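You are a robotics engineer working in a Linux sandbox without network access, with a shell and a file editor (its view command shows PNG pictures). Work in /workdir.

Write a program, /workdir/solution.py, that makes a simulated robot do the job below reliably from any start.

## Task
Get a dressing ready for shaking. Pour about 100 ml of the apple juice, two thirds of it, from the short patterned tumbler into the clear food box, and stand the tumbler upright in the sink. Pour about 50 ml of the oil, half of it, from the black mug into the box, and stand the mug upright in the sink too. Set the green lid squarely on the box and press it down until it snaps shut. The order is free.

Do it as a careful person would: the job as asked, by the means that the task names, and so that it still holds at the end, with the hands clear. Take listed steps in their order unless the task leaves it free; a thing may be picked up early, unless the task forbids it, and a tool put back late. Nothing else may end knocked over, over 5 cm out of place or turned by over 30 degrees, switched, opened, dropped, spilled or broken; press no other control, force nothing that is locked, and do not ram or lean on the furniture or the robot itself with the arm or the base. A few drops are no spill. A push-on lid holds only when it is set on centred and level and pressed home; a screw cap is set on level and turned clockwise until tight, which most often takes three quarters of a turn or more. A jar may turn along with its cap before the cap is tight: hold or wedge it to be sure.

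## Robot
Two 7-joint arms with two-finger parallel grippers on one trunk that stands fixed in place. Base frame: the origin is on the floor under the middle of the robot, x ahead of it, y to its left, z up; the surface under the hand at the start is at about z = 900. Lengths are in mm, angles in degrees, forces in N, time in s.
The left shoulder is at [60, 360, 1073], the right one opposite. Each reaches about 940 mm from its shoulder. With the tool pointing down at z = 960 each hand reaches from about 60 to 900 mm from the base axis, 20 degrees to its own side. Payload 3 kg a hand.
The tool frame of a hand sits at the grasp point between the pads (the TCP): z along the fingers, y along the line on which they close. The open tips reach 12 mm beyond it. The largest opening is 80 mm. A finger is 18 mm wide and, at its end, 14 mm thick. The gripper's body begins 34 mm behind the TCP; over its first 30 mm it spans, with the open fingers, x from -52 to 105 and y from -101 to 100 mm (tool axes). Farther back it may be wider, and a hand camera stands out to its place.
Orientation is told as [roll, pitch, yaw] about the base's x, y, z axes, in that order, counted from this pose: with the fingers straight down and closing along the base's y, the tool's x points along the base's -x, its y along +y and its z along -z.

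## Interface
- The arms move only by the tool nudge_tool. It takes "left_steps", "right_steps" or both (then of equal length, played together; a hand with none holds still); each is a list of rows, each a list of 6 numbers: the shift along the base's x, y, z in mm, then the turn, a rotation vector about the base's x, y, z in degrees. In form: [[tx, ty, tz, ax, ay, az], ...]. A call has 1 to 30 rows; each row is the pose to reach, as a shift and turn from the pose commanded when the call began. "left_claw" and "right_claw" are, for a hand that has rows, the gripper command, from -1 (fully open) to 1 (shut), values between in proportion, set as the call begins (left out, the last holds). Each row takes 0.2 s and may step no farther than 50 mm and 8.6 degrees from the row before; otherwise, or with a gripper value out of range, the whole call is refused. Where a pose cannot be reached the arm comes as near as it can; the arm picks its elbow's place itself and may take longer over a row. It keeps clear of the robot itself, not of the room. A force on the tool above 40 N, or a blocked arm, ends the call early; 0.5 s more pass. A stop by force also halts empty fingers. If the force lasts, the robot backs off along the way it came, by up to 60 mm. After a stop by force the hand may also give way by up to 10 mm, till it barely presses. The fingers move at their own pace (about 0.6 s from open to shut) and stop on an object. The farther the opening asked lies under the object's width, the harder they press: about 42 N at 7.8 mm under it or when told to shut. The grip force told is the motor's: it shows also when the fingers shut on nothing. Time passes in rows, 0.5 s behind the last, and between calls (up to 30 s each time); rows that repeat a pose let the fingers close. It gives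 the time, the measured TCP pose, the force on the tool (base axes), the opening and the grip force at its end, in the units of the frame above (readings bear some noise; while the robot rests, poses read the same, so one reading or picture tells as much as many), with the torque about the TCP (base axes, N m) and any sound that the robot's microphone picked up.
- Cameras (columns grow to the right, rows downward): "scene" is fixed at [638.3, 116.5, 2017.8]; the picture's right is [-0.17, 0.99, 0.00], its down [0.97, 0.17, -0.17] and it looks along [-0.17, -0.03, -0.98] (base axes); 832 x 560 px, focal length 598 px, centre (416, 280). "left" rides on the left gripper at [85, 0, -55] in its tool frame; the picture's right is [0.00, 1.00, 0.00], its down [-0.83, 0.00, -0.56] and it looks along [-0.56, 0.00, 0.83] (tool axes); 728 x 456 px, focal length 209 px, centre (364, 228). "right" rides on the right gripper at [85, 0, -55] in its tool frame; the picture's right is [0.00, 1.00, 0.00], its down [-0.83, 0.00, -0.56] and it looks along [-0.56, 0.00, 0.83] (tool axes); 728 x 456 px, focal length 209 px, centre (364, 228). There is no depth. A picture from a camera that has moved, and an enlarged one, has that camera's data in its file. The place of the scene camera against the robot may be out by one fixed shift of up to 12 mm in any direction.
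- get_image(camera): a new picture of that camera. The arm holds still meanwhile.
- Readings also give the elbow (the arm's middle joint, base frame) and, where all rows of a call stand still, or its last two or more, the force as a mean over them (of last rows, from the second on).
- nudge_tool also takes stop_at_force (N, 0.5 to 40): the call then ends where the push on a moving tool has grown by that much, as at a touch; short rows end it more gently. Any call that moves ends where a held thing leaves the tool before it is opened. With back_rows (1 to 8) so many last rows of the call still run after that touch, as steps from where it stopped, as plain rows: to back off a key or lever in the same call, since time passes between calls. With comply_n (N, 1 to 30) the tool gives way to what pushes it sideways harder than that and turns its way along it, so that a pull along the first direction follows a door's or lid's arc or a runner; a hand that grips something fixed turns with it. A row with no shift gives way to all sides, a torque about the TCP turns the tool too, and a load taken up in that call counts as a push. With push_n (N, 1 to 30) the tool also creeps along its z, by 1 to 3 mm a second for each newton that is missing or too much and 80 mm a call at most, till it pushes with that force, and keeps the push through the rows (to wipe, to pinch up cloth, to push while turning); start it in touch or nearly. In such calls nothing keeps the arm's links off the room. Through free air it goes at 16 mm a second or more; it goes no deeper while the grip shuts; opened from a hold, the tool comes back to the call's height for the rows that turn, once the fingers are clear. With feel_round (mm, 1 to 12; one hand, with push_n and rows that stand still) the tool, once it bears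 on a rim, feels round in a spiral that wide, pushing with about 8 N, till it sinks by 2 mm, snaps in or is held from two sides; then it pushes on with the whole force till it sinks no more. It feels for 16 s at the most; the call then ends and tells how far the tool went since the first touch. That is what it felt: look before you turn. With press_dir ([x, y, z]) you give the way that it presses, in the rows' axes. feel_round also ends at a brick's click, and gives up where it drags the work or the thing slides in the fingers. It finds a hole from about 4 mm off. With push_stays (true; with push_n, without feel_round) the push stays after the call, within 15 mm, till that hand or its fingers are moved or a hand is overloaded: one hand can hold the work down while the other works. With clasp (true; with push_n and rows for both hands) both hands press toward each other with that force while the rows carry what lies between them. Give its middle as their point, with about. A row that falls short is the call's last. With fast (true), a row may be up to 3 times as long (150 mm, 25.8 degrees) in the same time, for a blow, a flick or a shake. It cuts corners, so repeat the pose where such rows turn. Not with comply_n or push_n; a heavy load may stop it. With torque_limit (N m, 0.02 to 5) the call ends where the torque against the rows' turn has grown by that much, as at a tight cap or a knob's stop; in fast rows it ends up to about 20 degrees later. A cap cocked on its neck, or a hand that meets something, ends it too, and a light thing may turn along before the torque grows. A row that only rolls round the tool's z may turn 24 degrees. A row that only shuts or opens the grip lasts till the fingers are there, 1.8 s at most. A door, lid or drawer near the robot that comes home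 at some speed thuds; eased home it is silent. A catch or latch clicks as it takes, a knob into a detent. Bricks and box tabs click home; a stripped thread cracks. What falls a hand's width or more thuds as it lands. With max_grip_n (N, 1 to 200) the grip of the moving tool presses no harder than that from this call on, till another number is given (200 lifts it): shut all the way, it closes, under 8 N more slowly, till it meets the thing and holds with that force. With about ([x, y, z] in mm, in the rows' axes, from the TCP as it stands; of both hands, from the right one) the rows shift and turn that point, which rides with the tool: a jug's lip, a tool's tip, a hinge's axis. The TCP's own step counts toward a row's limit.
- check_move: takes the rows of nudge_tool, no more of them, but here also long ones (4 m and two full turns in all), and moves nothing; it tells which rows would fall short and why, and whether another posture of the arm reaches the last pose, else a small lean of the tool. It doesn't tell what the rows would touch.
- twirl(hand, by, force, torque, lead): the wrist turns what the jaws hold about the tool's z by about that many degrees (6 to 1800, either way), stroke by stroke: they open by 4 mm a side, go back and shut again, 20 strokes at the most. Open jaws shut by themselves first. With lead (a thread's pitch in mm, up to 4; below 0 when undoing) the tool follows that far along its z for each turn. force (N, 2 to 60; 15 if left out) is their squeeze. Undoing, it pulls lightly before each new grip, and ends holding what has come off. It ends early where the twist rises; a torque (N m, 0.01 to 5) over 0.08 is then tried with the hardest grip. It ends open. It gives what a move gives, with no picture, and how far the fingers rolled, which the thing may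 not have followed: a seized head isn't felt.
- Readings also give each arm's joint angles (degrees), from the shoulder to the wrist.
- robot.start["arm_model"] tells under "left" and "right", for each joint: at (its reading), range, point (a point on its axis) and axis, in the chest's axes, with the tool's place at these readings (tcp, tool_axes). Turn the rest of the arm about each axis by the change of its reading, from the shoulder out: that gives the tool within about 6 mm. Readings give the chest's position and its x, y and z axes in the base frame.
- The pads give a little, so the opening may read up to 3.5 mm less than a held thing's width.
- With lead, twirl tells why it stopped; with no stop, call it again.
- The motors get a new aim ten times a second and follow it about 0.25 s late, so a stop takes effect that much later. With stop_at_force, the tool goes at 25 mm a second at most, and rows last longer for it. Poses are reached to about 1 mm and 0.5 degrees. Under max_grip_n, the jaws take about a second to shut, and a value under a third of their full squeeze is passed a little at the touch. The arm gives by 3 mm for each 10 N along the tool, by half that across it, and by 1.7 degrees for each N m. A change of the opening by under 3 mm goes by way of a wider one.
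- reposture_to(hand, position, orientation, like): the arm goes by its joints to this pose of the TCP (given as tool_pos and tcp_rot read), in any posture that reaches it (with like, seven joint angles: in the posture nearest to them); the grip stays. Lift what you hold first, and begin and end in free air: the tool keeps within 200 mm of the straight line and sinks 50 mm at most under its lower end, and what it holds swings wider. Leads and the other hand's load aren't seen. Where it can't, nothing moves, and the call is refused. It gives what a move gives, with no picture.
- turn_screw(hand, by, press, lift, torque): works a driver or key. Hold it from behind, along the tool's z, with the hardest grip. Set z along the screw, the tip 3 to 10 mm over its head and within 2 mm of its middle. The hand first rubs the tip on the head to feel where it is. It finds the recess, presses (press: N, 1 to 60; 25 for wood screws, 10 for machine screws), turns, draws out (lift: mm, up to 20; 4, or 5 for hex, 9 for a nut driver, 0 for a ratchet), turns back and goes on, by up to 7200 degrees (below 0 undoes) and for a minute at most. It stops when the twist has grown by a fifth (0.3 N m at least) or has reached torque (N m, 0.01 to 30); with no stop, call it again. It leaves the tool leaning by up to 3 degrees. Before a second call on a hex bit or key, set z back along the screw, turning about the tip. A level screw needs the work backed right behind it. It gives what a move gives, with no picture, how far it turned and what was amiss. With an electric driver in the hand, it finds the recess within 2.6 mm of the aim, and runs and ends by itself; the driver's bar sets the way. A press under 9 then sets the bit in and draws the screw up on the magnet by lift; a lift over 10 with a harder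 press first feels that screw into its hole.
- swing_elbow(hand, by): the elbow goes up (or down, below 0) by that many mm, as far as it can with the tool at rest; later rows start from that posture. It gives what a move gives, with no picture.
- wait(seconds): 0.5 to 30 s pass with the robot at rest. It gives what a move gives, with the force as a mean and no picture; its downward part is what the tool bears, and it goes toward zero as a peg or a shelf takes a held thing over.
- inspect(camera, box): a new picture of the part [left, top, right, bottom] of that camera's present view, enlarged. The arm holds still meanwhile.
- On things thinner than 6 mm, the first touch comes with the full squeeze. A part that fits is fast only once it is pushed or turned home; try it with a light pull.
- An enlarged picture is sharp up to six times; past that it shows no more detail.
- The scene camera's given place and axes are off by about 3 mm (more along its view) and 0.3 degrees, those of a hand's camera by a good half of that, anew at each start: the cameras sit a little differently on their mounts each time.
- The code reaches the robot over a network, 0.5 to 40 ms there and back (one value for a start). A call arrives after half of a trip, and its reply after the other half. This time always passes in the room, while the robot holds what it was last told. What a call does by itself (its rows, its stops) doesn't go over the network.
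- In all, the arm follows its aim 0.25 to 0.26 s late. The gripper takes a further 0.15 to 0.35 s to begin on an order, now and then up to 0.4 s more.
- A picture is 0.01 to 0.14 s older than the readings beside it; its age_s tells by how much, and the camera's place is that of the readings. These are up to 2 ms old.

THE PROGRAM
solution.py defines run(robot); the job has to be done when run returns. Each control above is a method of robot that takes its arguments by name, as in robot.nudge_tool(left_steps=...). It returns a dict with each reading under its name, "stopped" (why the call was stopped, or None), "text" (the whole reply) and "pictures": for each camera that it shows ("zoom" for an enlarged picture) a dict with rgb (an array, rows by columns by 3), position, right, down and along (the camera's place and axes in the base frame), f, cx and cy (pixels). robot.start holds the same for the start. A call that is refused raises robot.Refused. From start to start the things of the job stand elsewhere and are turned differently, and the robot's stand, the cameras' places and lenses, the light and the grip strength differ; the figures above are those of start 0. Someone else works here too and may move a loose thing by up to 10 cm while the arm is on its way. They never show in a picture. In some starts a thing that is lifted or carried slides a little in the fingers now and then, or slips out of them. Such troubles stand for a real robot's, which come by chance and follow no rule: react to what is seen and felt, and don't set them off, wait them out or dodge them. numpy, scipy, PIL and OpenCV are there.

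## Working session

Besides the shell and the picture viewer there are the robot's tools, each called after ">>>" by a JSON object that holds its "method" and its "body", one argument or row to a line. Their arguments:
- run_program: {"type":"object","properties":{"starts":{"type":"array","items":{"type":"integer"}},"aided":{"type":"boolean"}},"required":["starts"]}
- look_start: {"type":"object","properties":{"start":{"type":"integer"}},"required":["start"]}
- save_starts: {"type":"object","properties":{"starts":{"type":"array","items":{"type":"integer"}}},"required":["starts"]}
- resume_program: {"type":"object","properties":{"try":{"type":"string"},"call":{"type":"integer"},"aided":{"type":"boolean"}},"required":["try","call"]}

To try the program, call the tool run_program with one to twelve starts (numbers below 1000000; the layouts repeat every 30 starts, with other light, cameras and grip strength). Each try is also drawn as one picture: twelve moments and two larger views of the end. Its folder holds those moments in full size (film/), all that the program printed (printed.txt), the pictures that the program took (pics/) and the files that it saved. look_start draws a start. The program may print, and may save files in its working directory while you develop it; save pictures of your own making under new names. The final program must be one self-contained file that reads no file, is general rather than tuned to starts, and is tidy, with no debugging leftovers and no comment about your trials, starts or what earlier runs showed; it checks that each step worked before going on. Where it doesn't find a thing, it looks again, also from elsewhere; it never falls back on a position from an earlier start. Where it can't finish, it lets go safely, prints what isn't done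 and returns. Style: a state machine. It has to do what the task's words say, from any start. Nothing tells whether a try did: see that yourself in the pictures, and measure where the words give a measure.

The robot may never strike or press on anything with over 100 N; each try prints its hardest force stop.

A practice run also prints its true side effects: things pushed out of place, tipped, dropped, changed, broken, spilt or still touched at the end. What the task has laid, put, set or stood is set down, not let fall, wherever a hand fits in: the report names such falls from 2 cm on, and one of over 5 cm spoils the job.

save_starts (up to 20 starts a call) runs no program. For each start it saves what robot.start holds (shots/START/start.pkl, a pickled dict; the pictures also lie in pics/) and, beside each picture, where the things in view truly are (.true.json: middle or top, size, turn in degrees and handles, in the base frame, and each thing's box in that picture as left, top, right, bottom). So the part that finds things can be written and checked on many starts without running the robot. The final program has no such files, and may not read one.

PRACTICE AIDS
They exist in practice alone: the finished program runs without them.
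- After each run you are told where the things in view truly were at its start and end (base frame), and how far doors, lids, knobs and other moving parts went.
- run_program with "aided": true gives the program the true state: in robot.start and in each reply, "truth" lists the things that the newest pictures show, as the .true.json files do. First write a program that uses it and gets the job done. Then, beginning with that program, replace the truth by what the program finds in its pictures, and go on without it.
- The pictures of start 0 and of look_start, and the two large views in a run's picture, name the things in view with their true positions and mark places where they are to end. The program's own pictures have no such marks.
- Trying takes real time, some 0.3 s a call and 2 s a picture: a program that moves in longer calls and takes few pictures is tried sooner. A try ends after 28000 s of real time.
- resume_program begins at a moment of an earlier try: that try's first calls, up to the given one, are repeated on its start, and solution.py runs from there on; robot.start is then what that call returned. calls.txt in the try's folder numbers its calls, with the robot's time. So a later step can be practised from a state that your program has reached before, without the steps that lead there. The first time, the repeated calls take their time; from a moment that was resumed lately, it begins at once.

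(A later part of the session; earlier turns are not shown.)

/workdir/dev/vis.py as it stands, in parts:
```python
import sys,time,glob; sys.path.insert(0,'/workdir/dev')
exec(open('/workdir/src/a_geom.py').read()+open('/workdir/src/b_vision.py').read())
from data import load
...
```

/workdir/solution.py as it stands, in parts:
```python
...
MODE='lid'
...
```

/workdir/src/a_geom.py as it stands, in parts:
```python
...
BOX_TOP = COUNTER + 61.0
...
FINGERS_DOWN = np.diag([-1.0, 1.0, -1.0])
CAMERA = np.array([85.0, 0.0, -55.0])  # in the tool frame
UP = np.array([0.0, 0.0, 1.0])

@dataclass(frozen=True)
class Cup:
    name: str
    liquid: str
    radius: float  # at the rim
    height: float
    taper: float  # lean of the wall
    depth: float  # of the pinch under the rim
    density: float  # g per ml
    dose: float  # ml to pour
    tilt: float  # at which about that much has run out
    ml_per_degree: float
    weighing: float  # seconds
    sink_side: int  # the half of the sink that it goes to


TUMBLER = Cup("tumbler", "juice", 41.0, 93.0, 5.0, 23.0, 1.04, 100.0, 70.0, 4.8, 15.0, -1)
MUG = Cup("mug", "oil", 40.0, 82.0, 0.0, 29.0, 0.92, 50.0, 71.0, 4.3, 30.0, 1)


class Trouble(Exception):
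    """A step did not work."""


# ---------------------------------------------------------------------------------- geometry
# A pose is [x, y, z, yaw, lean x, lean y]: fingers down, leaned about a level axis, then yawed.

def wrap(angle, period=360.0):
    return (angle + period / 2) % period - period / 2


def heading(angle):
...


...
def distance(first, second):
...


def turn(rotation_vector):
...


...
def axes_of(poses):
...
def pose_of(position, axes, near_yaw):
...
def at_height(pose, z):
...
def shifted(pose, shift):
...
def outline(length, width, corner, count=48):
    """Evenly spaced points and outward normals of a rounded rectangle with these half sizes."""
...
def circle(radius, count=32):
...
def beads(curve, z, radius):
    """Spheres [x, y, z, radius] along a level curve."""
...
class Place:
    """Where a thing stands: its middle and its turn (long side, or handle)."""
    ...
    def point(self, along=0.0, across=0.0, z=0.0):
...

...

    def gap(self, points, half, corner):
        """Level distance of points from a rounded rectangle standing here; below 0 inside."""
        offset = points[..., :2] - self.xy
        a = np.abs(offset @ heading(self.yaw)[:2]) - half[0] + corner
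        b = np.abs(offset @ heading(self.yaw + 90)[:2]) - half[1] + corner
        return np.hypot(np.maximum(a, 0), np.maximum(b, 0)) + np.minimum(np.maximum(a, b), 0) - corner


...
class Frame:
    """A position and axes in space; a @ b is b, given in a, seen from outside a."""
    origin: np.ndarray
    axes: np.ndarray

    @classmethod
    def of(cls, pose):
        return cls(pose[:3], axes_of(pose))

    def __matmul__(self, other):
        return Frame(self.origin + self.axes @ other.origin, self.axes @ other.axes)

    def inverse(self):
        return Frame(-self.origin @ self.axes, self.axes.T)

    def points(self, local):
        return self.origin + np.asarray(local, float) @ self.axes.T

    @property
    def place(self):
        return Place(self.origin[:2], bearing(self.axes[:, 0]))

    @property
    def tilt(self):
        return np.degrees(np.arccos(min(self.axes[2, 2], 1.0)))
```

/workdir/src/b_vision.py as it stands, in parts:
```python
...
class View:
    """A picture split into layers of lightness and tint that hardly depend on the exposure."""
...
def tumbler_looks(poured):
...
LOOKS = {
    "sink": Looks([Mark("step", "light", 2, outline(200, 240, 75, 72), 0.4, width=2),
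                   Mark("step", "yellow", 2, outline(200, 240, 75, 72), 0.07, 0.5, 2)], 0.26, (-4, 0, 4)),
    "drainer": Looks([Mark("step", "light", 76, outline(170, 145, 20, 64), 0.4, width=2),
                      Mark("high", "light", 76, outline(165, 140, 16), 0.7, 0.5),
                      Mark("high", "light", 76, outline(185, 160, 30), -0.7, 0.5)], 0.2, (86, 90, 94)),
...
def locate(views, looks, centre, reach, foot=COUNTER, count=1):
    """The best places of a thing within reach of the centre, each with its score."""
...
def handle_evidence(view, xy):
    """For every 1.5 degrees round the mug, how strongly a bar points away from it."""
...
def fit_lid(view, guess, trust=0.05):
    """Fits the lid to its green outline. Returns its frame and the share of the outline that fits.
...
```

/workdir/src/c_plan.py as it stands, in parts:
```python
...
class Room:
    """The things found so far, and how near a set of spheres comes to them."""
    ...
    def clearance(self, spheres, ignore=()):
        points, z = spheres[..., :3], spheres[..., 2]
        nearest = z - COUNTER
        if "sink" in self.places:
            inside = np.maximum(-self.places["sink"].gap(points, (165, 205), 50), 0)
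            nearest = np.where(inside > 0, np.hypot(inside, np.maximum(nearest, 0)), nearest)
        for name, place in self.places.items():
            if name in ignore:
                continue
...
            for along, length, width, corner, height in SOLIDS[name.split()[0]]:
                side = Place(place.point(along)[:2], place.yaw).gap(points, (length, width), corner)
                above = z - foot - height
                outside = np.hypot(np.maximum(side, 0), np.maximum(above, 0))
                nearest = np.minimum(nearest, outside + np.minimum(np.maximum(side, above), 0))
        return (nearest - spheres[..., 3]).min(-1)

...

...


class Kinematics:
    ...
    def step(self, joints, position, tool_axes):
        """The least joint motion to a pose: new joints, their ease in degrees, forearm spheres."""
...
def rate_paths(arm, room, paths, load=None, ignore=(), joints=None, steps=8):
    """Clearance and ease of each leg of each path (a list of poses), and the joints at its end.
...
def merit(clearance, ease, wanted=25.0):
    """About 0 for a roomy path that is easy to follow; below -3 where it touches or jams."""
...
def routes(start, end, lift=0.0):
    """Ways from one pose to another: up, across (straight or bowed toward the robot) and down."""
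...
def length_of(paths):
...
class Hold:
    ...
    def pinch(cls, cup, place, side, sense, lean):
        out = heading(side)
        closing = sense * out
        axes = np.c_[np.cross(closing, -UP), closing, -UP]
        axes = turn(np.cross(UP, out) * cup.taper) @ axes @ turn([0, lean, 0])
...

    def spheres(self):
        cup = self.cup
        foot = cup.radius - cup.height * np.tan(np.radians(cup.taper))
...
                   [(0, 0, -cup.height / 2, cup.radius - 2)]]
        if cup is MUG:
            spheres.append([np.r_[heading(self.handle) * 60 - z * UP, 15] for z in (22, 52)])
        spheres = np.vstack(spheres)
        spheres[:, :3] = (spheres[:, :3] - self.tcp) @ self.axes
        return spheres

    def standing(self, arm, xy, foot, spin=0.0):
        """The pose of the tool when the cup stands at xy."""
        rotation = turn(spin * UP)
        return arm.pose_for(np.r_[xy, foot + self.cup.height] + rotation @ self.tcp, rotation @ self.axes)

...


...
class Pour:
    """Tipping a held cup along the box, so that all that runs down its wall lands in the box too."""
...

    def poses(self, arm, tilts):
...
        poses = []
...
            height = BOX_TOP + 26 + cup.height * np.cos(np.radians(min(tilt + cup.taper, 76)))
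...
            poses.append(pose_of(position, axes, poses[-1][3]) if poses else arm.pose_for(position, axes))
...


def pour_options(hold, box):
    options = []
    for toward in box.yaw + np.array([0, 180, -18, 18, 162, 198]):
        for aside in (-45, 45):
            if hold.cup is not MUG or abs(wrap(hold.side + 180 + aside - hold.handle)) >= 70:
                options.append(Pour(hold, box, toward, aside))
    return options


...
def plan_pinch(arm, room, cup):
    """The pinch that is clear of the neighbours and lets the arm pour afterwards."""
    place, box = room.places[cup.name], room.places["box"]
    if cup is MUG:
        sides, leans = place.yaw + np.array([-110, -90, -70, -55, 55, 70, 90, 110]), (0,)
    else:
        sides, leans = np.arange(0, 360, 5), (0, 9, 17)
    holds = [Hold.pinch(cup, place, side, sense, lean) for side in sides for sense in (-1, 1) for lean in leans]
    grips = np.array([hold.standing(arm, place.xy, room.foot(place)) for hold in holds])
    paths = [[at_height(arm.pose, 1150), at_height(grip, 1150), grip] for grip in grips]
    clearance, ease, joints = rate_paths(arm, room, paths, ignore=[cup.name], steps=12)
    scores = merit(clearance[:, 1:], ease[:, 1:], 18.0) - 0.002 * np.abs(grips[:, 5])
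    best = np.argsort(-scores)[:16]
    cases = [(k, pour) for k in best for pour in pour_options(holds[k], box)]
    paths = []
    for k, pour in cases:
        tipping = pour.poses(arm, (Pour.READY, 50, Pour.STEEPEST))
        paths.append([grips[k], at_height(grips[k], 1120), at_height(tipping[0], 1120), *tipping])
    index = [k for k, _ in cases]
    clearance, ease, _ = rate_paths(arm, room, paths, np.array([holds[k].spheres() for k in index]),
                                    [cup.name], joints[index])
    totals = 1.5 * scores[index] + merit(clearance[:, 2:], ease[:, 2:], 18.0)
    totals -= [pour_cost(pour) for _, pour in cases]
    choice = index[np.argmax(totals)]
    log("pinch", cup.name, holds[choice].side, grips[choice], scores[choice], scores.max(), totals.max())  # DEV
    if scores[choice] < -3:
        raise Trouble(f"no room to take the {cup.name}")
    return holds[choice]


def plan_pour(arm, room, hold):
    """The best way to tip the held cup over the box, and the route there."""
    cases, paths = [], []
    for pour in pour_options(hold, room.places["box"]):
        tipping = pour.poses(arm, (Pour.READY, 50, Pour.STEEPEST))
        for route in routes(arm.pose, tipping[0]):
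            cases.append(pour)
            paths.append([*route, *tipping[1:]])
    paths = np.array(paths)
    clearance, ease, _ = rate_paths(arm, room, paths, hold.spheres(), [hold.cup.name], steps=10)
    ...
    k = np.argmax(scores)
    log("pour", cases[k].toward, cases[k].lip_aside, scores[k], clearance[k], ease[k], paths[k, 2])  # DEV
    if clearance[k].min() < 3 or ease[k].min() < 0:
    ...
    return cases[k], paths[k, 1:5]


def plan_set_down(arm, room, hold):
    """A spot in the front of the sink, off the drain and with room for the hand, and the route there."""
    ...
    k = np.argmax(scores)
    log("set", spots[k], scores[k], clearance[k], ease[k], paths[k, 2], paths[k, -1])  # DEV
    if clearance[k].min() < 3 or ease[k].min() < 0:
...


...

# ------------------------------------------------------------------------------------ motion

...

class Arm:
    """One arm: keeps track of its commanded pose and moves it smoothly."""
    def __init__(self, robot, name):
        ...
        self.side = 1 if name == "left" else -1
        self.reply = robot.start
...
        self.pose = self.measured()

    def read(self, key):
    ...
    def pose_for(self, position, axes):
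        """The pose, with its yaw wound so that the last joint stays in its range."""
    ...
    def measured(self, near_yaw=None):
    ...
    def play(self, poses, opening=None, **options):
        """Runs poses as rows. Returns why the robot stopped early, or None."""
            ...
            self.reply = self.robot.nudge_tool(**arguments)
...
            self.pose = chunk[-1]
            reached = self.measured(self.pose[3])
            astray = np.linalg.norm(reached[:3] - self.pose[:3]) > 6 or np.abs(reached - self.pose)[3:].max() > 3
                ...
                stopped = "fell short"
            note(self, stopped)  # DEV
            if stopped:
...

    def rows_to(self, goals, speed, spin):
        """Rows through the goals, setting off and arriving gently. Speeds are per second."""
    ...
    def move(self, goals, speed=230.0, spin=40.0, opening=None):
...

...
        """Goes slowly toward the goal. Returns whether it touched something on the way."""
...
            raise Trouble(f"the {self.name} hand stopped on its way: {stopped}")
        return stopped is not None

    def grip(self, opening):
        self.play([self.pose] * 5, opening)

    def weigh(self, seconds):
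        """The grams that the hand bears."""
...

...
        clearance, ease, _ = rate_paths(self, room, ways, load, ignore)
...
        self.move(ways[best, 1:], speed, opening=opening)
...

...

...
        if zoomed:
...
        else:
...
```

```bash
cd /workdir; python - <<'E'
s=open('src/c_plan.py').read()
def rep(a,b,cnt=1):
    global s
    assert s.count(a)>=1,a
    s=s.replace(a,b)
rep('''            sunk = "sink" in self.places and name != "sink" and self.in_sink(place)
            foot = SINK_FLOOR if sunk else COUNTER
''','''            foot = COUNTER if name == "sink" else self.foot(place)
''')
rep('''    def in_sink(self, place):
        return self.places["sink"].gap(place.xy, (165, 205), 50) < 0
''','''    def foot(self, place):
        """The height of what a thing at this place stands on."""
        sunk = "sink" in self.places and self.places["sink"].gap(place.xy, (165, 205), 50) < 0
        return SINK_FLOOR if sunk else COUNTER

    def on_open_counter(self, place):
        return all(self.places[name].gap(place.xy, half, 50) > 0
                   for name, half in (("sink", (190, 230)), ("drainer", (160, 135))) if name in self.places)
''')
rep('''        return cls(cup, side, out * (cup.radius - 2 - cup.depth * np.tan(np.radians(cup.taper))) - cup.depth * UP, axes, place.yaw)
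''','''        wall = cup.radius - 2 - cup.depth * np.tan(np.radians(cup.taper))
        return cls(cup, side, wall * out - cup.depth * UP, axes, place.yaw)
''')
rep('''        spheres = [np.c_[ring(foot - 6, 6 - cup.height), np.full(12, 6)],
                   np.c_[ring(cup.radius - 8, -8), np.full(12, 9)],
''','''        spheres = [beads(circle(foot - 6, 12), 6 - cup.height, 6), beads(circle(cup.radius - 8, 12), -8, 9),
''')
rep('''        return arm.pose_for(np.r_[xy, foot + self.cup.height] + rotation @ self.tcp, rotation @ self.axes)
''','''        return arm.pose_for(np.r_[xy, foot + self.cup.height] + rotation @ self.tcp, rotation @ self.axes)

    def viewing(self, arm, box, spin):
        """A pose with the cup upright from which the camera sees the box beside it."""
        axes = turn(spin * UP) @ self.axes
        camera, sight = axes @ CAMERA, axes @ [-0.12, 0.15 * np.sign(self.tcp @ self.axes[:, 1]), 1]
        way = (BOX_TOP - 1130 - camera[2]) / sight[2]
        return arm.pose_for(box.point(z=BOX_TOP) - camera - way * sight, axes)
''')
old=s[s.index("    def poses(self, arm, tilts):"):s.index("def pour_options")]
rep(old,'''    @property
    def spin(self):
        return self.toward - (self.hold.side + 180 + self.lip_aside)

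    def poses(self, arm, tilts):
        cup, toward = self.hold.cup, heading(self.toward)
        from_lip = turn(self.spin * UP) @ self.hold.tcp - cup.radius * toward
        poses = []
        for tilt in (self.READY, *tilts):
            tip = turn(np.cross(UP, toward) * tilt)
            height = BOX_TOP + 26 + cup.height * np.cos(np.radians(min(tilt + cup.taper, 76)))
            position = self.box.point(z=height) + 28 * toward + tip @ from_lip
            axes = tip @ turn(self.spin * UP) @ self.hold.axes
            poses.append(pose_of(position, axes, poses[-1][3]) if poses else arm.pose_for(position, axes))
        return np.array(poses[1:])


''')
rep('hold.standing(arm, place.xy, COUNTER) for hold in holds','hold.standing(arm, place.xy, room.foot(place)) for hold in holds')
for l in ('    log("pinch"','    log("pour"','    log("set"','            note(self, stopped)'):
    i=s.index(l); j=s.index('\n',i); s=s[:j]+'  # DEV'+s[j:]
rep('''        self.reply = robot.start
''','''        self.reply = robot.start
        self.heard_snap = False
''')
rep('''            self.pose = chunk[-1]
''','''            self.heard_snap |= "snap" in self.reply["text"]
            self.pose = chunk[-1]
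''')
old=s[s.index("    def feel(self"):s.index("    def grip(self")]
rep(old,'''    def feel(self, goal, force, speed=25.0):
        """Goes slowly toward the goal. Returns whether it touched something on the way."""
        stopped = self.play(self.rows_to([goal], speed, 10.0), stop_at_force=force)
        if stopped and "force" not in stopped:
            raise Trouble(f"the {self.name} hand stopped on its way: {stopped}")
        return stopped is not None

''')
old=s[s.index("    def travel(self"):]
rep(old,'''    def travel(self, room, goals, load=None, ignore=(), opening=None, speed=230.0):
        """Moves by the roomiest route to the handiest of the goals, and returns its index."""
        ways = np.concatenate([routes(self.pose, goal) for goal in goals])
        clearance, ease, _ = rate_paths(self, room, ways, load, ignore)
        best = np.argmax(merit(clearance[:, 1:], ease, 30.0) - length_of(ways) / 4000)
        log("travel", ways[best, -1], clearance[best], ease[best])  # DEV
        if clearance[best, 1:].min() < 0:
            raise Trouble(f"no clear way for the {self.name} hand")
        self.move(ways[best, 1:], speed, opening=opening)
        return best * len(goals) // len(ways)

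    def camera_over(self, point):
        """Poses at which the camera stands at the point and looks nearly straight down."""
        turns = [axes_of([0, 0, 0, yaw, 0, 20]) for yaw in range(0, 360, 30)]
        return [self.pose_for(point - axes @ CAMERA, axes) for axes in turns]

    def picture(self, zoomed=False):
        if zoomed:
            reply = self.robot.inspect(camera=self.name, box=UNDER_CAMERA)
        else:
            reply = self.robot.get_image(camera=self.name)
        keep(self, reply)  # DEV
        return View(reply["pictures"]["zoom" if zoomed else self.name])

''')
rep('''# ------------------------------------------------------------------------------------ motion

''','''@dataclass
class LidPinch:
    """A pinch on the raised border of one of the lid's long sides. The lid's x points to its tab."""
    side: int
    sense: int

    def on(self, lid):
        """The tool's frame as its inner finger meets the lid."""
        axes = turn([-4 * self.side, 0, 0]) @ turn(90 * (1 - self.sense) * UP) @ FINGERS_DOWN
        return lid @ Frame(np.array([0, 42.0 * self.side, 17.0]), axes)

    @property
    def held(self):
        """The lid's frame in the tool's frame, once the fingers have shut."""
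        axes = FINGERS_DOWN @ turn(90 * (1 - self.sense) * UP)
        return Frame(np.array([0, -43.3 * self.side * self.sense, 17.7]), axes)

    def spheres(self):
        local = beads(outline(78, 40, 21, 16), 0, 12)
        return np.c_[self.held.points(local[:, :3]), local[:, 3]]


# ------------------------------------------------------------------------------------ motion

UNDER_CAMERA = [182, 60, 546, 288]  # the part of the picture to enlarge when looking straight down


''')
open('src/c_plan.py','w').write(s)
s=open('src/a_geom.py').read()
rep('''    def gap(self''','''    def frame(self, z):
        return Frame(self.point(z=z), turn(self.yaw * UP))

    def gap(self''')
open('src/a_geom.py','w').write(s)
E
cat > src/d_job.py <<'E'

# ----------------------------------------------------------------------------------- the job

# Hand, pose, and the middle of the stretch of counter that its camera shows from there.
LOOKOUTS = [("right", (440, -280, 1240, 0, 0, 15), (480, -220)),
            ("left", (440, 400, 1240, 0, 0, 15), (550, 400)),
            ("left", (570, 90, 1240, 0, 0, 0), (720, -20))]
PARKED = {"left": (450, 430, 1220, 0, 0, 0), "right": (330, -640, 1280, 0, 0, 0)}
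CAMERA_HEIGHT = {"tumbler": 1270, "mug": 1215, "box": 1215, "lid": 1170}
ROUND_ABOUT = np.array([(0, 0), (-90, 0), (0, 130), (0, -130), (90, 0)])
LID_ON_COUNTER = COUNTER + 12.7  # heights of the lid's middle
LID_ON_RIM = BOX_TOP + 8.5
LID_SHUT = BOX_TOP + 18.5  # fingertips press a shut lid with the TCP under this height
TRIES = 4


class Job:
    """The state machine: each state is a method that returns the next state."""

    def __init__(self, robot):
        self.robot = robot
        self.arms = {name: Arm(robot, name) for name in PARKED}
        self.left, self.right = self.arms["left"], self.arms["right"]
        self.room = Room()
        self.leads = {}  # for each thing, the spots where it may be
        self.waiting = [TUMBLER, MUG]
        self.cup = self.hold = self.tipping = self.lid_pinch = self.lid = None
        self.full = {}  # grams borne before any pouring
        self.poured = {TUMBLER: 0.0, MUG: 0.0}
        self.failures = 0
        self.to_do = ["pour the juice", "stand the tumbler in the sink", "pour the oil",
                      "stand the mug in the sink", "snap the lid on"]

    def run(self):
        state = self.survey
        state = first_state(self)  # DEV
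        while state:
            stage(self, state)  # DEV
            try:
                state = state()
            except (Trouble, self.robot.Refused) as trouble:
                print(f"{state.__name__}: {trouble}")
                state = self.after_trouble(state)
        print("Not done: " + ", ".join(self.to_do) if self.to_do else "All done.")

    def tick_off(self, step):
        if step in self.to_do:
            self.to_do.remove(step)

    def park(self, arm):
        arm.travel(self.room, [np.array(PARKED[arm.name], float)])

    # Looking

    def looks(self, name):
        return tumbler_looks(self.poured[TUMBLER]) if name == "tumbler" else LOOKS[name]

    def spot(self, view, name, centre, reach):
        """Where the picture shows the thing, on the counter or (a cup) in the sink; else None."""
        looks = self.looks(name)
        for foot in (COUNTER, SINK_FLOOR) if name in ("tumbler", "mug") else (COUNTER,):
            for place, score in locate([view], looks, centre, reach, foot, count=2):
                seen(self, name, place, score, foot)  # DEV
                if score >= looks.sure and self.room.foot(place) == foot:
                    return place
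        return None

    def find(self, arm, name):
        """Looks down on each lead, then round about. Returns a close picture of the thing."""
        for centre in [lead + shift for shift in ROUND_ABOUT for lead in self.leads[name]]:
            for _ in range(3):
                arm.travel(self.room, arm.camera_over(np.r_[centre, CAMERA_HEIGHT[name]]), opening=80)
                view = arm.picture(zoomed=True)
                place = self.spot(view, name, centre, 125)
                if place is None:
                    break
                self.room.places[name], self.leads[name] = place, [place.xy]
                if distance(place.xy, centre) < 40:
                    return view
                centre = place.xy
        raise Trouble(f"the {name} is nowhere to be seen")

    def survey(self):
        """Finds the fixtures, and leads for the loose things; a second time from other spots."""
        shift = np.array([(0, 0, 0), (-70, 50, 30), (50, -50, 30), (-40, -60, 60)][self.failures % 4])
        views = []
        for hand, pose, field in LOOKOUTS:
            arm = self.arms[hand]
            arm.move([shifted(np.array(pose, float), shift)], opening=80)
            views.append((arm.picture(), field + shift[:2]))
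            if arm is self.right:
                self.park(arm)
        self.room = Room()
        for name in ("sink", "drainer", "box", "lid", "mug", "tumbler"):
            found = [(score, place) for view, field in views
                     for place, score in locate([view], self.looks(name), field, 280, count=3)
                     if score > 0.75 * LOOKS[name].sure and self.room.on_open_counter(place)]
            if not found:
                raise Trouble(f"the {name} is nowhere to be seen")
            found.sort(key=lambda pair: -pair[0])
            self.room.places[name] = found[0][1]
            self.leads[name] = [place.xy for _, place in found[:4]]
            seen(self, name, found[0][1], found[0][0], COUNTER)  # DEV
        return self.next_thing

    def note_neighbours(self, view, centre):
        """Adds the bottles and glasses round the centre to the room, and corrects the drainer."""
        places = self.room.places
        for kind in ("bottle", "glass"):
            for place, score in locate([view], LOOKS[kind], centre, 190, count=3):
                seen(self, kind, place, score, COUNTER)  # DEV
                if score >= LOOKS[kind].sure and distance(place.xy, centre) > 60:
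                    known = [name for name in places
                             if name.startswith(kind) and distance(places[name].xy, place.xy) < 50]
                    places[known[0] if known else f"{kind} {len(places)}"] = place
        place, score = locate([view], LOOKS["drainer"], places["drainer"].xy, 70)[0]
        seen(self, "drainer", place, score, COUNTER)  # DEV
        if score >= LOOKS["drainer"].sure:
            places["drainer"] = place

    def find_handle(self, view):
        mug, arm = self.room.places["mug"], self.left
        evidence = handle_evidence(view, mug.xy)
        for shift in ROUND_ABOUT[1:] * 0.4:
            angles = 1.5 * np.arange(len(evidence))
            mug.yaw = angles[np.argmax(evidence)]
            log("handle", mug.yaw, evidence.max() / evidence[np.abs(wrap(angles - mug.yaw)) > 30].max())  # DEV
            if evidence.max() > 1.5 * evidence[np.abs(wrap(angles - mug.yaw)) > 30].max():
                return
            arm.travel(self.room, arm.camera_over(np.r_[mug.xy + shift, CAMERA_HEIGHT["mug"]]))
            evidence = evidence + handle_evidence(arm.picture(zoomed=True), mug.xy)
        raise Trouble("the mug's handle is not to be made out")

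    def next_thing(self):
        self.failures = 0
        self.cup = self.waiting.pop(0) if self.waiting else None
        if self.cup:
            return self.take_cup
        self.park(self.left)
        if any(step.startswith("pour") for step in self.to_do):
            return self.finish
        return self.take_lid

    # The cups

    def take_cup(self):
        arm, room, cup = self.left, self.room, self.cup
        view = self.find(arm, cup.name)
        place = room.places[cup.name]
        if room.foot(place) == SINK_FLOOR and f"pour the {cup.liquid}" not in self.to_do:
            self.tick_off(f"stand the {cup.name} in the sink")
            return self.next_thing
        if cup is MUG:
            self.find_handle(view)
        else:
            self.note_neighbours(arm.picture(), place.xy)
        hold = plan_pinch(arm, room, cup)
        for above in (150, 50):
            goal = shifted(hold.standing(arm, place.xy, room.foot(place)), above * UP)
            arm.move([at_height(arm.pose, goal[2]), goal] if above > 50 else [goal], opening=24)
            again = self.spot(arm.picture(), cup.name, place.xy, 14)
            if above > 50 and (again is None or distance(again.xy, place.xy) > 8):
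                raise Trouble(f"the {cup.name} is no longer where it was")
        if arm.feel(hold.standing(arm, place.xy, room.foot(place)), 6):
            raise Trouble(f"the fingers met something on their way to the {cup.name}")
        arm.grip(0)
        self.hold = hold
        if not 2 < arm.width < 10:
            raise Trouble(f"the fingers missed the {cup.name}'s wall")
        del room.places[cup.name]
        arm.move([shifted(arm.pose, 25 * UP)], speed=80)
        return self.aim if f"pour the {cup.liquid}" in self.to_do else self.stand_in_sink

    def aim(self):
        """Looks at the box afresh and brings the cup over it, ready to pour."""
        arm, room, hold = self.left, self.room, self.hold
        box, spin = room.places["box"], plan_pour(arm, room, hold)[0].spin
        for turns in ((0, -30, 30), (-60, 60), (-120, 120, 180)):
            views = [hold.viewing(arm, box, spin + more) for more in turns]
            arm.travel(room, views, hold.spheres(), speed=150)
            found = self.spot(arm.picture(), "box", box.xy, 125)
            if found:
                break
        else:
            raise Trouble("the box is nowhere to be seen")
        room.places["box"] = found
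        self.tipping, route = plan_pour(arm, room, hold)
        arm.move(route, speed=150, spin=30)
        again = self.spot(arm.picture(), "box", found.xy, 110)
        if again and distance(again.xy, found.xy) > 12:
            room.places["box"] = again
            raise Trouble("the box is no longer where it was")
        return self.pour

    def pour(self):
        """Tips the cup farther each time, and weighs it in between."""
        arm, cup = self.left, self.cup
        if cup not in self.full:
            self.full[cup] = np.mean([arm.weigh(cup.weighing) for _ in range(2)])
        else:
            self.poured[cup] = (self.full[cup] - arm.weigh(cup.weighing)) / cup.density
        tilt = cup.tilt - 9
        while self.poured[cup] < 0.93 * cup.dose:
            if tilt > 100:
                raise Trouble(f"no more {cup.liquid} comes out")
            tilts = np.r_[np.arange(30, tilt - 14, 6), np.linspace(tilt - 14, tilt, 5), np.full(20, tilt)]
            for part in (tilts, np.linspace(tilt, Pour.READY, 12)[1:]):
                stopped = arm.play(self.tipping.poses(arm, part))
                if stopped:
                    raise Trouble(f"the pour was cut short: {stopped}")
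            self.poured[cup] = (self.full[cup] - arm.weigh(cup.weighing)) / cup.density
            log("POURED", cup.name, tilt, self.poured[cup], "full", self.full[cup])  # DEV
            if arm.width < 2:
                raise Trouble(f"the {cup.name} has left the fingers")
            tilt += np.clip(0.85 * (cup.dose - self.poured[cup]) / cup.ml_per_degree, 1, 9)
        print(f"Poured {self.poured[cup]:.0f} ml of {cup.liquid}.")
        self.tick_off(f"pour the {cup.liquid}")
        return self.stand_in_sink

    def stand_in_sink(self):
        arm, room, cup = self.left, self.room, self.cup
        place, route = plan_set_down(arm, room, self.hold)
        arm.move([*route[:-1], shifted(route[-1], 30 * UP)], speed=150, spin=35)
        if not arm.feel(shifted(route[-1], -20 * UP), 3, speed=15):
            raise Trouble(f"the {cup.name} did not meet the sink's floor")
        log("floor", arm.pose[2] - route[-1][2])  # DEV
        self.let_go(arm)
        room.places[cup.name], self.leads[cup.name] = place, [place.xy]
        arm.move([at_height(arm.pose, COUNTER + 110)])
        found = self.spot(arm.picture(), cup.name, place.xy, 30)
        if found is None:
            return self.take_cup
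        self.tick_off(f"stand the {cup.name} in the sink")
        return self.next_thing

    def let_go(self, arm):
        arm.grip(24)
        self.hold = self.lid_pinch = None
        arm.move([shifted(arm.pose, 45 * UP)], speed=80)

    # The lid

    def lid_on_counter(self, view, place):
        """The frame of the lid that lies there. It rests on its tab, which raises that end."""
        fitted, share = fit_lid(view, place.frame(LID_ON_COUNTER), np.array([0.05, 0.05, 0.5, 2, 0.05, 0.05]))
        seen(self, "lid", fitted.place, share, np.degrees(fitted.axes[2, 0]))  # DEV
        if share < 0.4:
            raise Trouble("the lid's outline is not to be made out")
        place = Place(fitted.place.xy, fitted.place.yaw + (180 if fitted.axes[2, 0] < 0 else 0))
        return place.frame(LID_ON_COUNTER) @ Frame(np.zeros(3), turn([0, -2.7, 0]))

    def take_lid(self):
        arm, room = self.right, self.room
        lid = self.lid_on_counter(self.find(arm, "lid"), room.places["lid"])
        pinches = [LidPinch(side, sense) for side in (1, -1) for sense in (1, -1)]
        frames = [pinch.on(lid) for pinch in pinches]
        goals = [shifted(arm.pose_for(frame.origin, frame.axes), 60 * UP) for frame in frames]
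        pinch = pinches[arm.travel(room, goals, ignore=["lid"], opening=22)]
        again = self.spot(arm.picture(), "lid", lid.place.xy, 30)
        if again is None or distance(again.xy, lid.origin) > 8:
            raise Trouble("the lid is no longer where it was")
        arm.move([shifted(arm.pose, -45 * UP)], speed=100)
        expected = pinch.on(lid).origin[2]
        if not arm.feel(at_height(arm.pose, expected - 6), 2, speed=10) or arm.pose[2] > expected + 4:
            raise Trouble("the fingers did not meet the lid where they should")
        log("lid touch", arm.pose[2] - expected)  # DEV
        arm.move([shifted(arm.pose, -2.5 * UP)])
        arm.grip(0)
        self.lid_pinch = pinch
        log("lid width", arm.width, pinch)  # DEV
        if not 8 < arm.width < 15:
            raise Trouble("the fingers missed the lid's border")
        del room.places["lid"]
        arm.move([shifted(arm.pose, 30 * UP)], speed=80)
        return self.set_lid

    def set_lid(self):
        """Lays the lid on the rim a little off toward one corner, where its skirt hangs outside."""
        arm, room, pinch = self.right, self.room, self.lid_pinch
        box = room.places["box"]
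        for _ in range(3):
            goals = []
            for end in (Place(box.xy, box.yaw), Place(box.xy, box.yaw + 180)):
                position = end.point(40 * pinch.sense, -55 * pinch.side, BOX_TOP + 85)
                goals.append(arm.pose_for(position, turn(end.yaw * UP) @ pinch.held.axes.T))
            arm.travel(room, goals, pinch.spheres(), speed=130)
            view = arm.picture()
            before, box = box, self.spot(view, "box", box.xy, 125)
            if box is None:
                raise Trouble("the box is nowhere to be seen")
            room.places["box"] = box
            if distance(box.xy, before.xy) < 20 and abs(wrap(box.yaw - before.yaw, 180)) < 15:
                break
        tool = Frame.of(arm.measured())
        lid, share = fit_lid(view, tool @ pinch.held)
        seen(self, "lid", lid.place, share, lid.tilt)  # DEV
        if share < 0.3:
            raise Trouble("the lid's outline is not to be made out")
        box = room.places["box"] = Place(box.xy, lid.place.yaw + wrap(box.yaw - lid.place.yaw, 180))
        target = Place(box.point(4.5, 4.5 * pinch.side)[:2], box.yaw).frame(LID_ON_RIM) @ lid.inverse() @ tool
        goal = pose_of(target.origin, target.axes, arm.pose[3])
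        arm.move([at_height(goal, arm.pose[2]), shifted(goal, 15 * UP)], speed=100)
        if not arm.feel(shifted(goal, -16 * UP), 1.5, speed=10):
            raise Trouble("the lid did not meet the box")
        log("lid set", arm.pose[2] - goal[2])  # DEV
        self.corner = pinch.side
        self.let_go(arm)
        arm.picture()  # DEV
        return self.seat_lid

    def seat_lid(self):
        """Nudges the overhanging corner inward, so that the far skirt drops over the rim."""
        arm, box = self.right, self.room.places["box"]
        diagonal = box.yaw + 45 * self.corner
        corner = box.point(76.2, 40.2 * self.corner, BOX_TOP + 7)
        poses = [arm.pose_for(corner + 22 * heading(diagonal) + 40 * UP, turn(yaw * UP) @ FINGERS_DOWN)
                 for yaw in (diagonal, diagonal + 180)]
        outside = min(poses, key=lambda pose: abs(pose[3] - arm.pose[3]))
        arm.move([outside], opening=0)
        outside = at_height(outside, corner[2])
        if arm.feel(outside, 3):
            raise Trouble("the fingers met something beside the lid")
        arm.feel(shifted(outside, -26 * heading(diagonal)), 5, speed=10)
        log("pushed", (arm.pose[:3] - corner) @ heading(diagonal), arm.heard_snap)  # DEV
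        arm.move([outside, shifted(outside, 45 * UP)], speed=80)
        arm.picture()  # DEV
        return self.press_lid

    def press_lid(self):
        arm, box = self.right, self.room.places["box"]
        over = np.r_[box.xy, BOX_TOP + 38, arm.pose[3], 0, 0]
        arm.move([at_height(over, arm.pose[2]), over], speed=100, opening=0)
        arm.feel(at_height(over, BOX_TOP + 5), 14, speed=7.5)
        height = arm.pose[2]
        log("pressed", height, arm.heard_snap)  # DEV
        arm.move([at_height(over, BOX_TOP + 60)], speed=100)
        if height < LID_SHUT:
            self.tick_off("snap the lid on")
        arm.picture()  # DEV
        return self.finish

    # Ending and recovering

    def finish(self):
        for arm in self.arms.values():
            self.park(arm)
        return None

    def after_trouble(self, state):
        self.left.picture(); self.right.picture()  # DEV
        return None


def run(robot):
    Job(robot).run()
E
cat > src/dbg.py <<'E'

import pickle, sys
np.set_printoptions(precision=1, suppress=True, linewidth=200)
DEV = dict(n=0, T={}, tag='', f=open('log.txt', 'w'))
TN = {'tumbler':'patterned tumbler','mug':'mug','box':'food box','lid':'lid','sink':'sink bowl','bottle':'beer bottle','drainer':'dish drainer'}
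def log(*a):
    print(*[round(float(x),2) if isinstance(x,(float,np.floating)) else x for x in a], file=DEV['f'], flush=True)
def note(arm, stopped):
    ex=[l for l in arm.reply['text'].split('\n') if not l.startswith(('left_','right_','chest','time','stopped in')) and 'joints allow' not in l and 'truth' not in l]
    if ex or (stopped and 'changed by as much' not in stopped): log('  NOTE t',arm.reply['time'],ex,stopped and stopped[:90],arm.read('tool_pos'))
def stage(job, state):
    DEV['tag']=state.__name__; log('==',state.__name__,max(job.left.reply['time'],job.right.reply['time']))
def keep(arm, reply):
    DEV['n']+=1
    p=list(reply['pictures'].values())[0]
    pickle.dump(dict(p,truth=reply.get('truth',[]),reply={k:v for k,v in arm.reply.items() if k.startswith(('left','right','time'))}),open(f"{DEV['n']:02d}_{DEV['tag']}.pkl",'wb'))
    for x in reply.get('truth',[]):
        c=np.array(x.get('centre',x.get('top')),float); n=x['name']; o=DEV['T'].get(n)
        if n=='tall glass': DEV.setdefault('G',[]).append(c); continue
        if o is not None and n not in ('lid','patterned tumbler','mug') and (np.linalg.norm(c-o['c'])>2 or abs(x['yaw']-o['yaw'])>2): log('   moved',n,o['c'],'->',c,x['yaw'],'tilt',x.get('tilt'))
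        DEV['T'][n]=dict(x,c=c)
    T=DEV['T']
    if 'lid' in T and 'food box' in T and distance(T['lid']['c'],T['food box']['c'])<40:
        b,l=T['food box'],T['lid']; d=l['c']-b['c']; y=arm.pose[3]*0+l['yaw']+wrap(b['yaw']-l['yaw'],180)
        log('   LID-BOX',DEV['n'],'a %.1f v %.1f z %.1f'%(d@heading(y),d@heading(y+90),l['c'][2]),'dyaw',wrap(l['yaw']-b['yaw'],180),'tilt',l['tilt'],'lidyaw',l['yaw'])
def seen(job, name, place, score, foot):
    t=DEV['T'].get(TN.get(name)); e=''
    if name=='glass' and DEV.get('G'): e=min((place.xy-g[:2] for g in DEV['G']),key=np.linalg.norm)
    if t is not None:
        e=np.r_[place.xy-t['c'][:2]+(17*heading(t['yaw'])[:2] if name=='mug' else 0)]
        if name in('box','lid'): e=np.r_[e,wrap(place.yaw-t['yaw'],180)]
        if name=='mug': e=(e,t['yaw']%360)
        if name=='lid': e=(e,t['tilt'])
    log('   seen',DEV['n'],name,place.xy,float(place.yaw),'score',float(score),foot,'err',e)
def first_state(job):
    if 'lid' in MODE: job.waiting=[]; job.to_do=['snap the lid on']
    if 'dry' in MODE:
        def pour(): job.left.picture(); job.tick_off(f'pour the {job.cup.liquid}'); return job.stand_in_sink
        job.pour=pour
    return job.survey
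E
cat > build.sh <<'E'
#!/bin/bash
# build.sh MODE : dev build;  build.sh final : strips the dev lines
cd /workdir/src
if [ "$1" = final ]; then cat a_geom.py b_vision.py c_plan.py d_job.py | grep -v '# DEV$' > ../solution.py
else (cat a_geom.py b_vision.py c_plan.py; echo "MODE='$1'"; cat dbg.py d_job.py) > ../solution.py; fi
python -m py_compile ../solution.py && (python -m pyflakes ../solution.py 2>/dev/null; wc -l ../solution.py)
E
chmod +x build.sh; ./build.sh lid
```

```text
1192 ../solution.py
```

>>> {"method": "run_program", "body": {
  "starts": [0,1,2,3],
  "aided": true
}}

```text
start 0: the program crashed; ended at 24 s after 12 calls; force stops 0; side effects: none; picture: runs/025_start0/film.png
truly, at the start (base frame, mm): patterned tumbler middle [752.0, 59.0, 946.0], turned -78.0 degrees; food box middle [477.0, -135.0, 930.0], turned 19.0 degrees; sink bowl top [721.0, 408.0, 750.0], turned -90.0 degrees; mug middle [379.0, 406.0, 941.0], turned -174.0 degrees; beer bottle middle [676.0, 124.0, 1004.0], turned -90.0 degrees; table fork middle [549.0, 162.0, 907.0], turned -17.0 degrees; lid middle [490.0, -321.0, 913.0], turned -90.0 degrees; dish drainer middle [798.0, -177.0, 950.0], turned -90.0 degrees; mixer tap spout middle [929.0, 528.0, 1170.0], turned to 24.0 degrees (shut 0.0, open 60.0); dish brush middle [589.0, 75.0, 922.0], turned -24.0 degrees; tall glass middle [810.0, 125.0, 964.0], turned -82.0 degrees; sink plug middle [465.0, 630.0, 913.0], turned -90.0 degrees
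truly, at the end (base frame, mm): patterned tumbler middle [752.0, 59.0, 946.0], turned -78.0 degrees; food box middle [477.0, -135.0, 930.0], turned 19.0 degrees; sink bowl top [721.0, 408.0, 750.0], turned -90.0 degrees; mug middle [379.0, 406.0, 941.0], turned -174.0 degrees; lid middle [490.0, -321.0, 913.0], turned -90.0 degrees; sprayer pump head middle [739.0, -472.0, 945.0], turned -5.0 degrees; dish drainer middle [798.0, -177.0, 950.0], turned -90.0 degrees; relief valve middle [728.0, -563.0, 960.0], slid to -0.0 (shut 0.0, open 8.0); sprayer plunger middle [715.0, -579.0, 928.0], slid to 0.0 (shut 0.0, open 85.0); thumb lever middle [761.0, -580.0, 912.0], turned to -0.0 degrees (shut 0.0, open 14.0); sink plug middle [465.0, 630.0, 913.0], turned -90.0 degrees; dish brush middle [589.0, 75.0, 922.0], turned -24.0 degrees; funnel middle [705.0, -715.0, 962.0], turned -90.0 degrees; table fork middle [549.0, 162.0, 907.0], turned -17.0 degrees; pot of basil middle [925.0, -485.0, 1025.0], turned -60.0 degrees; beer bottle middle [676.0, 124.0, 1004.0], turned -90.0 degrees
truly, parts that move: mixer tap spout turns from 0 (shut) to 60 (open) degrees: 24 at the start, 24 to 24 on the way, 24 at the end; soap pump slides from 0 (shut) to 11 (open) mm: -0 at the start, -0 to -0 on the way, -0 at the end; relief valve slides from 0 (shut) to 8 (open) mm: -0 at the start, -0 to -0 on the way, -0 at the end; sprayer plunger slides from 0 (shut) to 85 (open) mm: 0 at the start, 0 to 0 on the way, 0 at the end; thumb lever turns from 0 (shut) to 14 (open) degrees: -0 at the start, -0 to -0 on the way, -0 at the end
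Traceback (most recent call last):
  File "solution.py", line 1192, in run
    Job(robot).run()
    ~~~~~~~~~~~~~~^^
  File "solution.py", line 877, in run
    state = state()
  File "solution.py", line 1096, in take_lid
    again = self.spot(arm.picture(), "lid", lid.place.xy, 30)
                      ~~~~~~~~~~~^^
  File "solution.py", line 794, in picture
    keep(self, reply)  # DEV
    ~~~~^^^^^^^^^^^^^
  File "solution.py", line 817, in keep
    if o is not None and n not in ('lid','patterned tumbler','mug') and (np.linalg.norm(c-o['c'])>2 or abs(x['yaw']-o['yaw'])>2): log('   moved',n,o['c'],'->',c,x['yaw'],'tilt',x.get('tilt'))
                                                                                                           ~^^^^^^^
KeyError: 'yaw'

start 1: the program crashed; ended at 6 s after 5 calls; force stops 0; side effects: none; picture: runs/025_start1/film.png
truly, at the start (base frame, mm): patterned tumbler middle [652.0, 59.0, 946.0], turned -78.0 degrees; food box middle [434.0, -132.0, 930.0], turned -90.0 degrees; sink bowl top [621.0, 408.0, 750.0], turned -90.0 degrees; mug middle [318.0, 503.0, 941.0], turned 179.0 degrees; dish drainer middle [698.0, -177.0, 950.0], turned -90.0 degrees; beer bottle middle [576.0, 124.0, 1004.0], turned -90.0 degrees; dish brush middle [489.0, 75.0, 922.0], turned -24.0 degrees; table fork middle [449.0, 162.0, 907.0], turned -17.0 degrees; tall glass middle [710.0, 125.0, 964.0], turned -82.0 degrees; pressure sprayer bottle middle [891.0, 39.0, 993.0], turned -90.0 degrees; lid middle [390.0, -321.0, 913.0], turned -90.0 degrees; tall glass middle [810.0, 128.0, 964.0], turned -65.0 degrees; soap pump middle [868.0, 177.0, 1056.0], slid to -0.0 (shut 0.0, open 11.0); mixer tap spout middle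 [829.0, 528.0, 1170.0], turned to 24.0 degrees (shut 0.0, open 60.0); pump collar middle [872.0, 181.0, 973.0], turned -86.0 degrees
truly, at the end (base frame, mm): patterned tumbler middle [652.0, 59.0, 946.0], turned -78.0 degrees; food box middle [434.0, -132.0, 930.0], turned -90.0 degrees; sink bowl top [621.0, 408.0, 750.0], turned -90.0 degrees; mug middle [318.0, 503.0, 941.0], turned 179.0 degrees; beer bottle middle [576.0, 124.0, 1004.0], turned -90.0 degrees; table fork middle [449.0, 162.0, 907.0], turned -17.0 degrees; sink plug middle [365.0, 630.0, 913.0], turned -90.0 degrees; mixer tap spout middle [829.0, 528.0, 1170.0], turned to 24.0 degrees (shut 0.0, open 60.0); relief valve middle [628.0, -563.0, 960.0], slid to -0.0 (shut 0.0, open 8.0); funnel middle [605.0, -715.0, 962.0], turned -90.0 degrees
truly, parts that move: soap pump slides from 0 (shut) to 11 (open) mm: -0 at the start, -0 to -0 on the way, -0 at the end; mixer tap spout turns from 0 (shut) to 60 (open) degrees: 24 at the start, 24 to 24 on the way, 24 at the end; relief valve slides from 0 (shut) to 8 (open) mm: -0 at the start, -0 to -0 on the way, -0 at the end
Traceback (most recent call last):
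  File "solution.py", line 1192, in run
    Job(robot).run()
    ~~~~~~~~~~~~~~^^
  File "solution.py", line 877, in run
    state = state()
  File "solution.py", line 927, in survey
    views.append((arm.picture(), field + shift[:2]))
                  ~~~~~~~~~~~^^
  File "solution.py", line 794, in picture
    keep(self, reply)  # DEV
    ~~~~^^^^^^^^^^^^^
  File "solution.py", line 817, in keep
    if o is not None and n not in ('lid','patterned tumbler','mug') and (np.linalg.norm(c-o['c'])>2 or abs(x['yaw']-o['yaw'])>2): log('   moved',n,o['c'],'->',c,x['yaw'],'tilt',x.get('tilt'))
                                                                                                           ~^^^^^^^
KeyError: 'yaw'

start 2: the program crashed; ended at 24 s after 12 calls; force stops 0; side effects: none; picture: runs/025_start2/film.png
truly, at the start (base frame, mm): patterned tumbler middle [752.0, 109.0, 946.0], turned -78.0 degrees; food box middle [582.0, -79.0, 930.0], turned 86.0 degrees; sink bowl top [721.0, 458.0, 750.0], turned -90.0 degrees; mug middle [377.0, 363.0, 941.0], turned 124.0 degrees; table fork middle [549.0, 212.0, 907.0], turned -17.0 degrees; beer bottle middle [676.0, 174.0, 1004.0], turned -90.0 degrees; lid middle [490.0, -271.0, 913.0], turned -90.0 degrees; dish brush middle [589.0, 125.0, 922.0], turned -24.0 degrees; dish drainer middle [798.0, -127.0, 950.0], turned -90.0 degrees; sink plug middle [465.0, 680.0, 913.0], turned -90.0 degrees; tall glass middle [810.0, 175.0, 964.0], turned -82.0 degrees
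truly, at the end (base frame, mm): patterned tumbler middle [752.0, 109.0, 946.0], turned -78.0 degrees; food box middle [582.0, -79.0, 930.0], turned 86.0 degrees; sink bowl top [721.0, 458.0, 750.0], turned -90.0 degrees; mug middle [377.0, 363.0, 941.0], turned 124.0 degrees; lid middle [490.0, -271.0, 913.0], turned -90.0 degrees; sprayer pump head middle [739.0, -422.0, 945.0], turned -5.0 degrees; dish drainer middle [798.0, -127.0, 950.0], turned -90.0 degrees; relief valve middle [728.0, -513.0, 960.0], slid to -0.0 (shut 0.0, open 8.0); sprayer plunger middle [715.0, -529.0, 928.0], slid to 0.0 (shut 0.0, open 85.0); dish brush middle [589.0, 125.0, 922.0], turned -24.0 degrees; table fork middle [549.0, 212.0, 907.0], turned -17.0 degrees; sink plug middle [465.0, 680.0, 913.0], turned -90.0 degrees; beer bottle middle [676.0, 174.0, 1004.0], turned -90.0 degrees; funnel middle [705.0, -665.0, 962.0], turned -90.0 degrees; pot of basil middle [925.0, -435.0, 1025.0], turned -60.0 degrees
truly, parts that move: relief valve slides from 0 (shut) to 8 (open) mm: -0 at the start, -0 to -0 on the way, -0 at the end; sprayer plunger slides from 0 (shut) to 85 (open) mm: 0 at the start, 0 to 0 on the way, 0 at the end
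Traceback (most recent call last):
  File "solution.py", line 1192, in run
    Job(robot).run()
    ~~~~~~~~~~~~~~^^
  File "solution.py", line 877, in run
    state = state()
  File "solution.py", line 1096, in take_lid
    again = self.spot(arm.picture(), "lid", lid.place.xy, 30)
                      ~~~~~~~~~~~^^
  File "solution.py", line 794, in picture
    keep(self, reply)  # DEV
    ~~~~^^^^^^^^^^^^^
  File "solution.py", line 817, in keep
    if o is not None and n not in ('lid','patterned tumbler','mug') and (np.linalg.norm(c-o['c'])>2 or abs(x['yaw']-o['yaw'])>2): log('   moved',n,o['c'],'->',c,x['yaw'],'tilt',x.get('tilt'))
                                                                                                           ~^^^^^^^
KeyError: 'yaw'

start 3: the program crashed; ended at 9 s after 7 calls; force stops 0; side effects: none; picture: runs/025_start3/film.png
truly, at the start (base frame, mm): patterned tumbler middle [752.0, 9.0, 946.0], turned -78.0 degrees; food box middle [427.0, -178.0, 930.0], turned 38.0 degrees; sink bowl top [721.0, 358.0, 750.0], turned -90.0 degrees; mug middle [384.0, 431.0, 941.0], turned -150.0 degrees; lid middle [490.0, -371.0, 913.0], turned -90.0 degrees; beer bottle middle [676.0, 74.0, 1004.0], turned -90.0 degrees; dish brush middle [589.0, 25.0, 922.0], turned -24.0 degrees; mixer tap spout middle [929.0, 478.0, 1170.0], turned to 24.0 degrees (shut 0.0, open 60.0); table fork middle [549.0, 112.0, 907.0], turned -17.0 degrees; dish drainer middle [798.0, -227.0, 950.0], turned -90.0 degrees; tall glass middle [810.0, 75.0, 964.0], turned -82.0 degrees; soap pump middle [968.0, 127.0, 1056.0], slid to -0.0 (shut 0.0, open 11.0)
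truly, at the end (base frame, mm): patterned tumbler middle [752.0, 9.0, 946.0], turned -78.0 degrees; food box middle [427.0, -178.0, 930.0], turned 38.0 degrees; sink bowl top [721.0, 358.0, 750.0], turned -90.0 degrees; mug middle [384.0, 431.0, 941.0], turned -150.0 degrees; beer bottle middle [676.0, 74.0, 1004.0], turned -90.0 degrees; table fork middle [549.0, 112.0, 907.0], turned -17.0 degrees; dish brush middle [589.0, 25.0, 922.0], turned -24.0 degrees; tall glass middle [810.0, 75.0, 964.0], turned -82.0 degrees; soap pump middle [968.0, 127.0, 1056.0], slid to -0.0 (shut 0.0, open 11.0); tall glass middle [910.0, 78.0, 964.0], turned -65.0 degrees
truly, parts that move: mixer tap spout turns from 0 (shut) to 60 (open) degrees: 24 at the start, 24 to 24 on the way, 24 at the end; soap pump slides from 0 (shut) to 11 (open) mm: -0 at the start, -0 to -0 on the way, -0 at the end
Traceback (most recent call last):
  File "solution.py", line 1192, in run
    Job(robot).run()
    ~~~~~~~~~~~~~~^^
  File "solution.py", line 877, in run
    state = state()
  File "solution.py", line 927, in survey
    views.append((arm.picture(), field + shift[:2]))
                  ~~~~~~~~~~~^^
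  File "solution.py", line 794, in picture
    keep(self, reply)  # DEV
    ~~~~^^^^^^^^^^^^^
  File "solution.py", line 817, in keep
    if o is not None and n not in ('lid','patterned tumbler','mug') and (np.linalg.norm(c-o['c'])>2 or abs(x['yaw']-o['yaw'])>2): log('   moved',n,o['c'],'->',c,x['yaw'],'tilt',x.get('tilt'))
                                                                                                           ~^^^^^^^
KeyError: 'yaw'
```

```bash
cd /workdir; sed -i "s/c=np.array(x.get('centre',x.get('top')),float); n=x\['name'\]/x=dict({'yaw':0},**x); c=np.array(x.get('centre',x.get('top')),float); n=x['name']/" src/dbg.py; ./build.sh lid; cat runs/025_start0/log.txt
```

```text
1192 ../solution.py
== survey 0.0
travel [ 330. -640. 1280.    0.    0.    0.] [327.1 329.6 349.5 367. ] [61.1 52.8 52.7 58.1]
   seen 3 sink [718.9 406.8] -0.4 score 0.32 900.0 err [-2.1 -1.2]
   seen 3 drainer [ 768.5 -173.1] 89.0 score 0.34 900.0 err 
   seen 3 box [ 475.4 -133.5] 19.2 score 0.65 900.0 err [-1.6  1.5  0.2]
   seen 3 lid [ 494.1 -312. ] 91.0 score 0.67 900.0 err (array([4.1, 9. , 1. ]), 3)
   seen 3 mug [397.1 408.9] 0.0 score 0.63 900.0 err (array([1.2, 1.1]), 186.0)
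   seen 3 tumbler [754.4  60.9] 0.0 score 0.43 900.0 err [2.4 1.9]
== next_thing 8.6
travel [ 450.  430. 1220.    0.    0.    0.] [213.1 207.7 224.3 224.3] [48.3 51.7 48.1 48.2]
== take_lid 16.3
travel [ 555.2 -312.  1089.2    0.     0.    20. ] [367.  252.  117.2 117.2] [58.1 50.2 50.9 64.5]
   seen 4 lid [ 489.9 -317.9] 90.0 score 0.64 900.0 err (array([-0.1,  3.1,  0. ]), 3)
   seen 4 lid [ 490.1 -319.5] 90.26 score 0.94 4.11 err (array([0.1, 1.5, 0.3]), 3)
travel [ 532.1 -320.1  989.7  -89.6   -4.     2.7] [117.2 102.6  93.6  38.9] [64.5 51.2 26.8 26.8]
```

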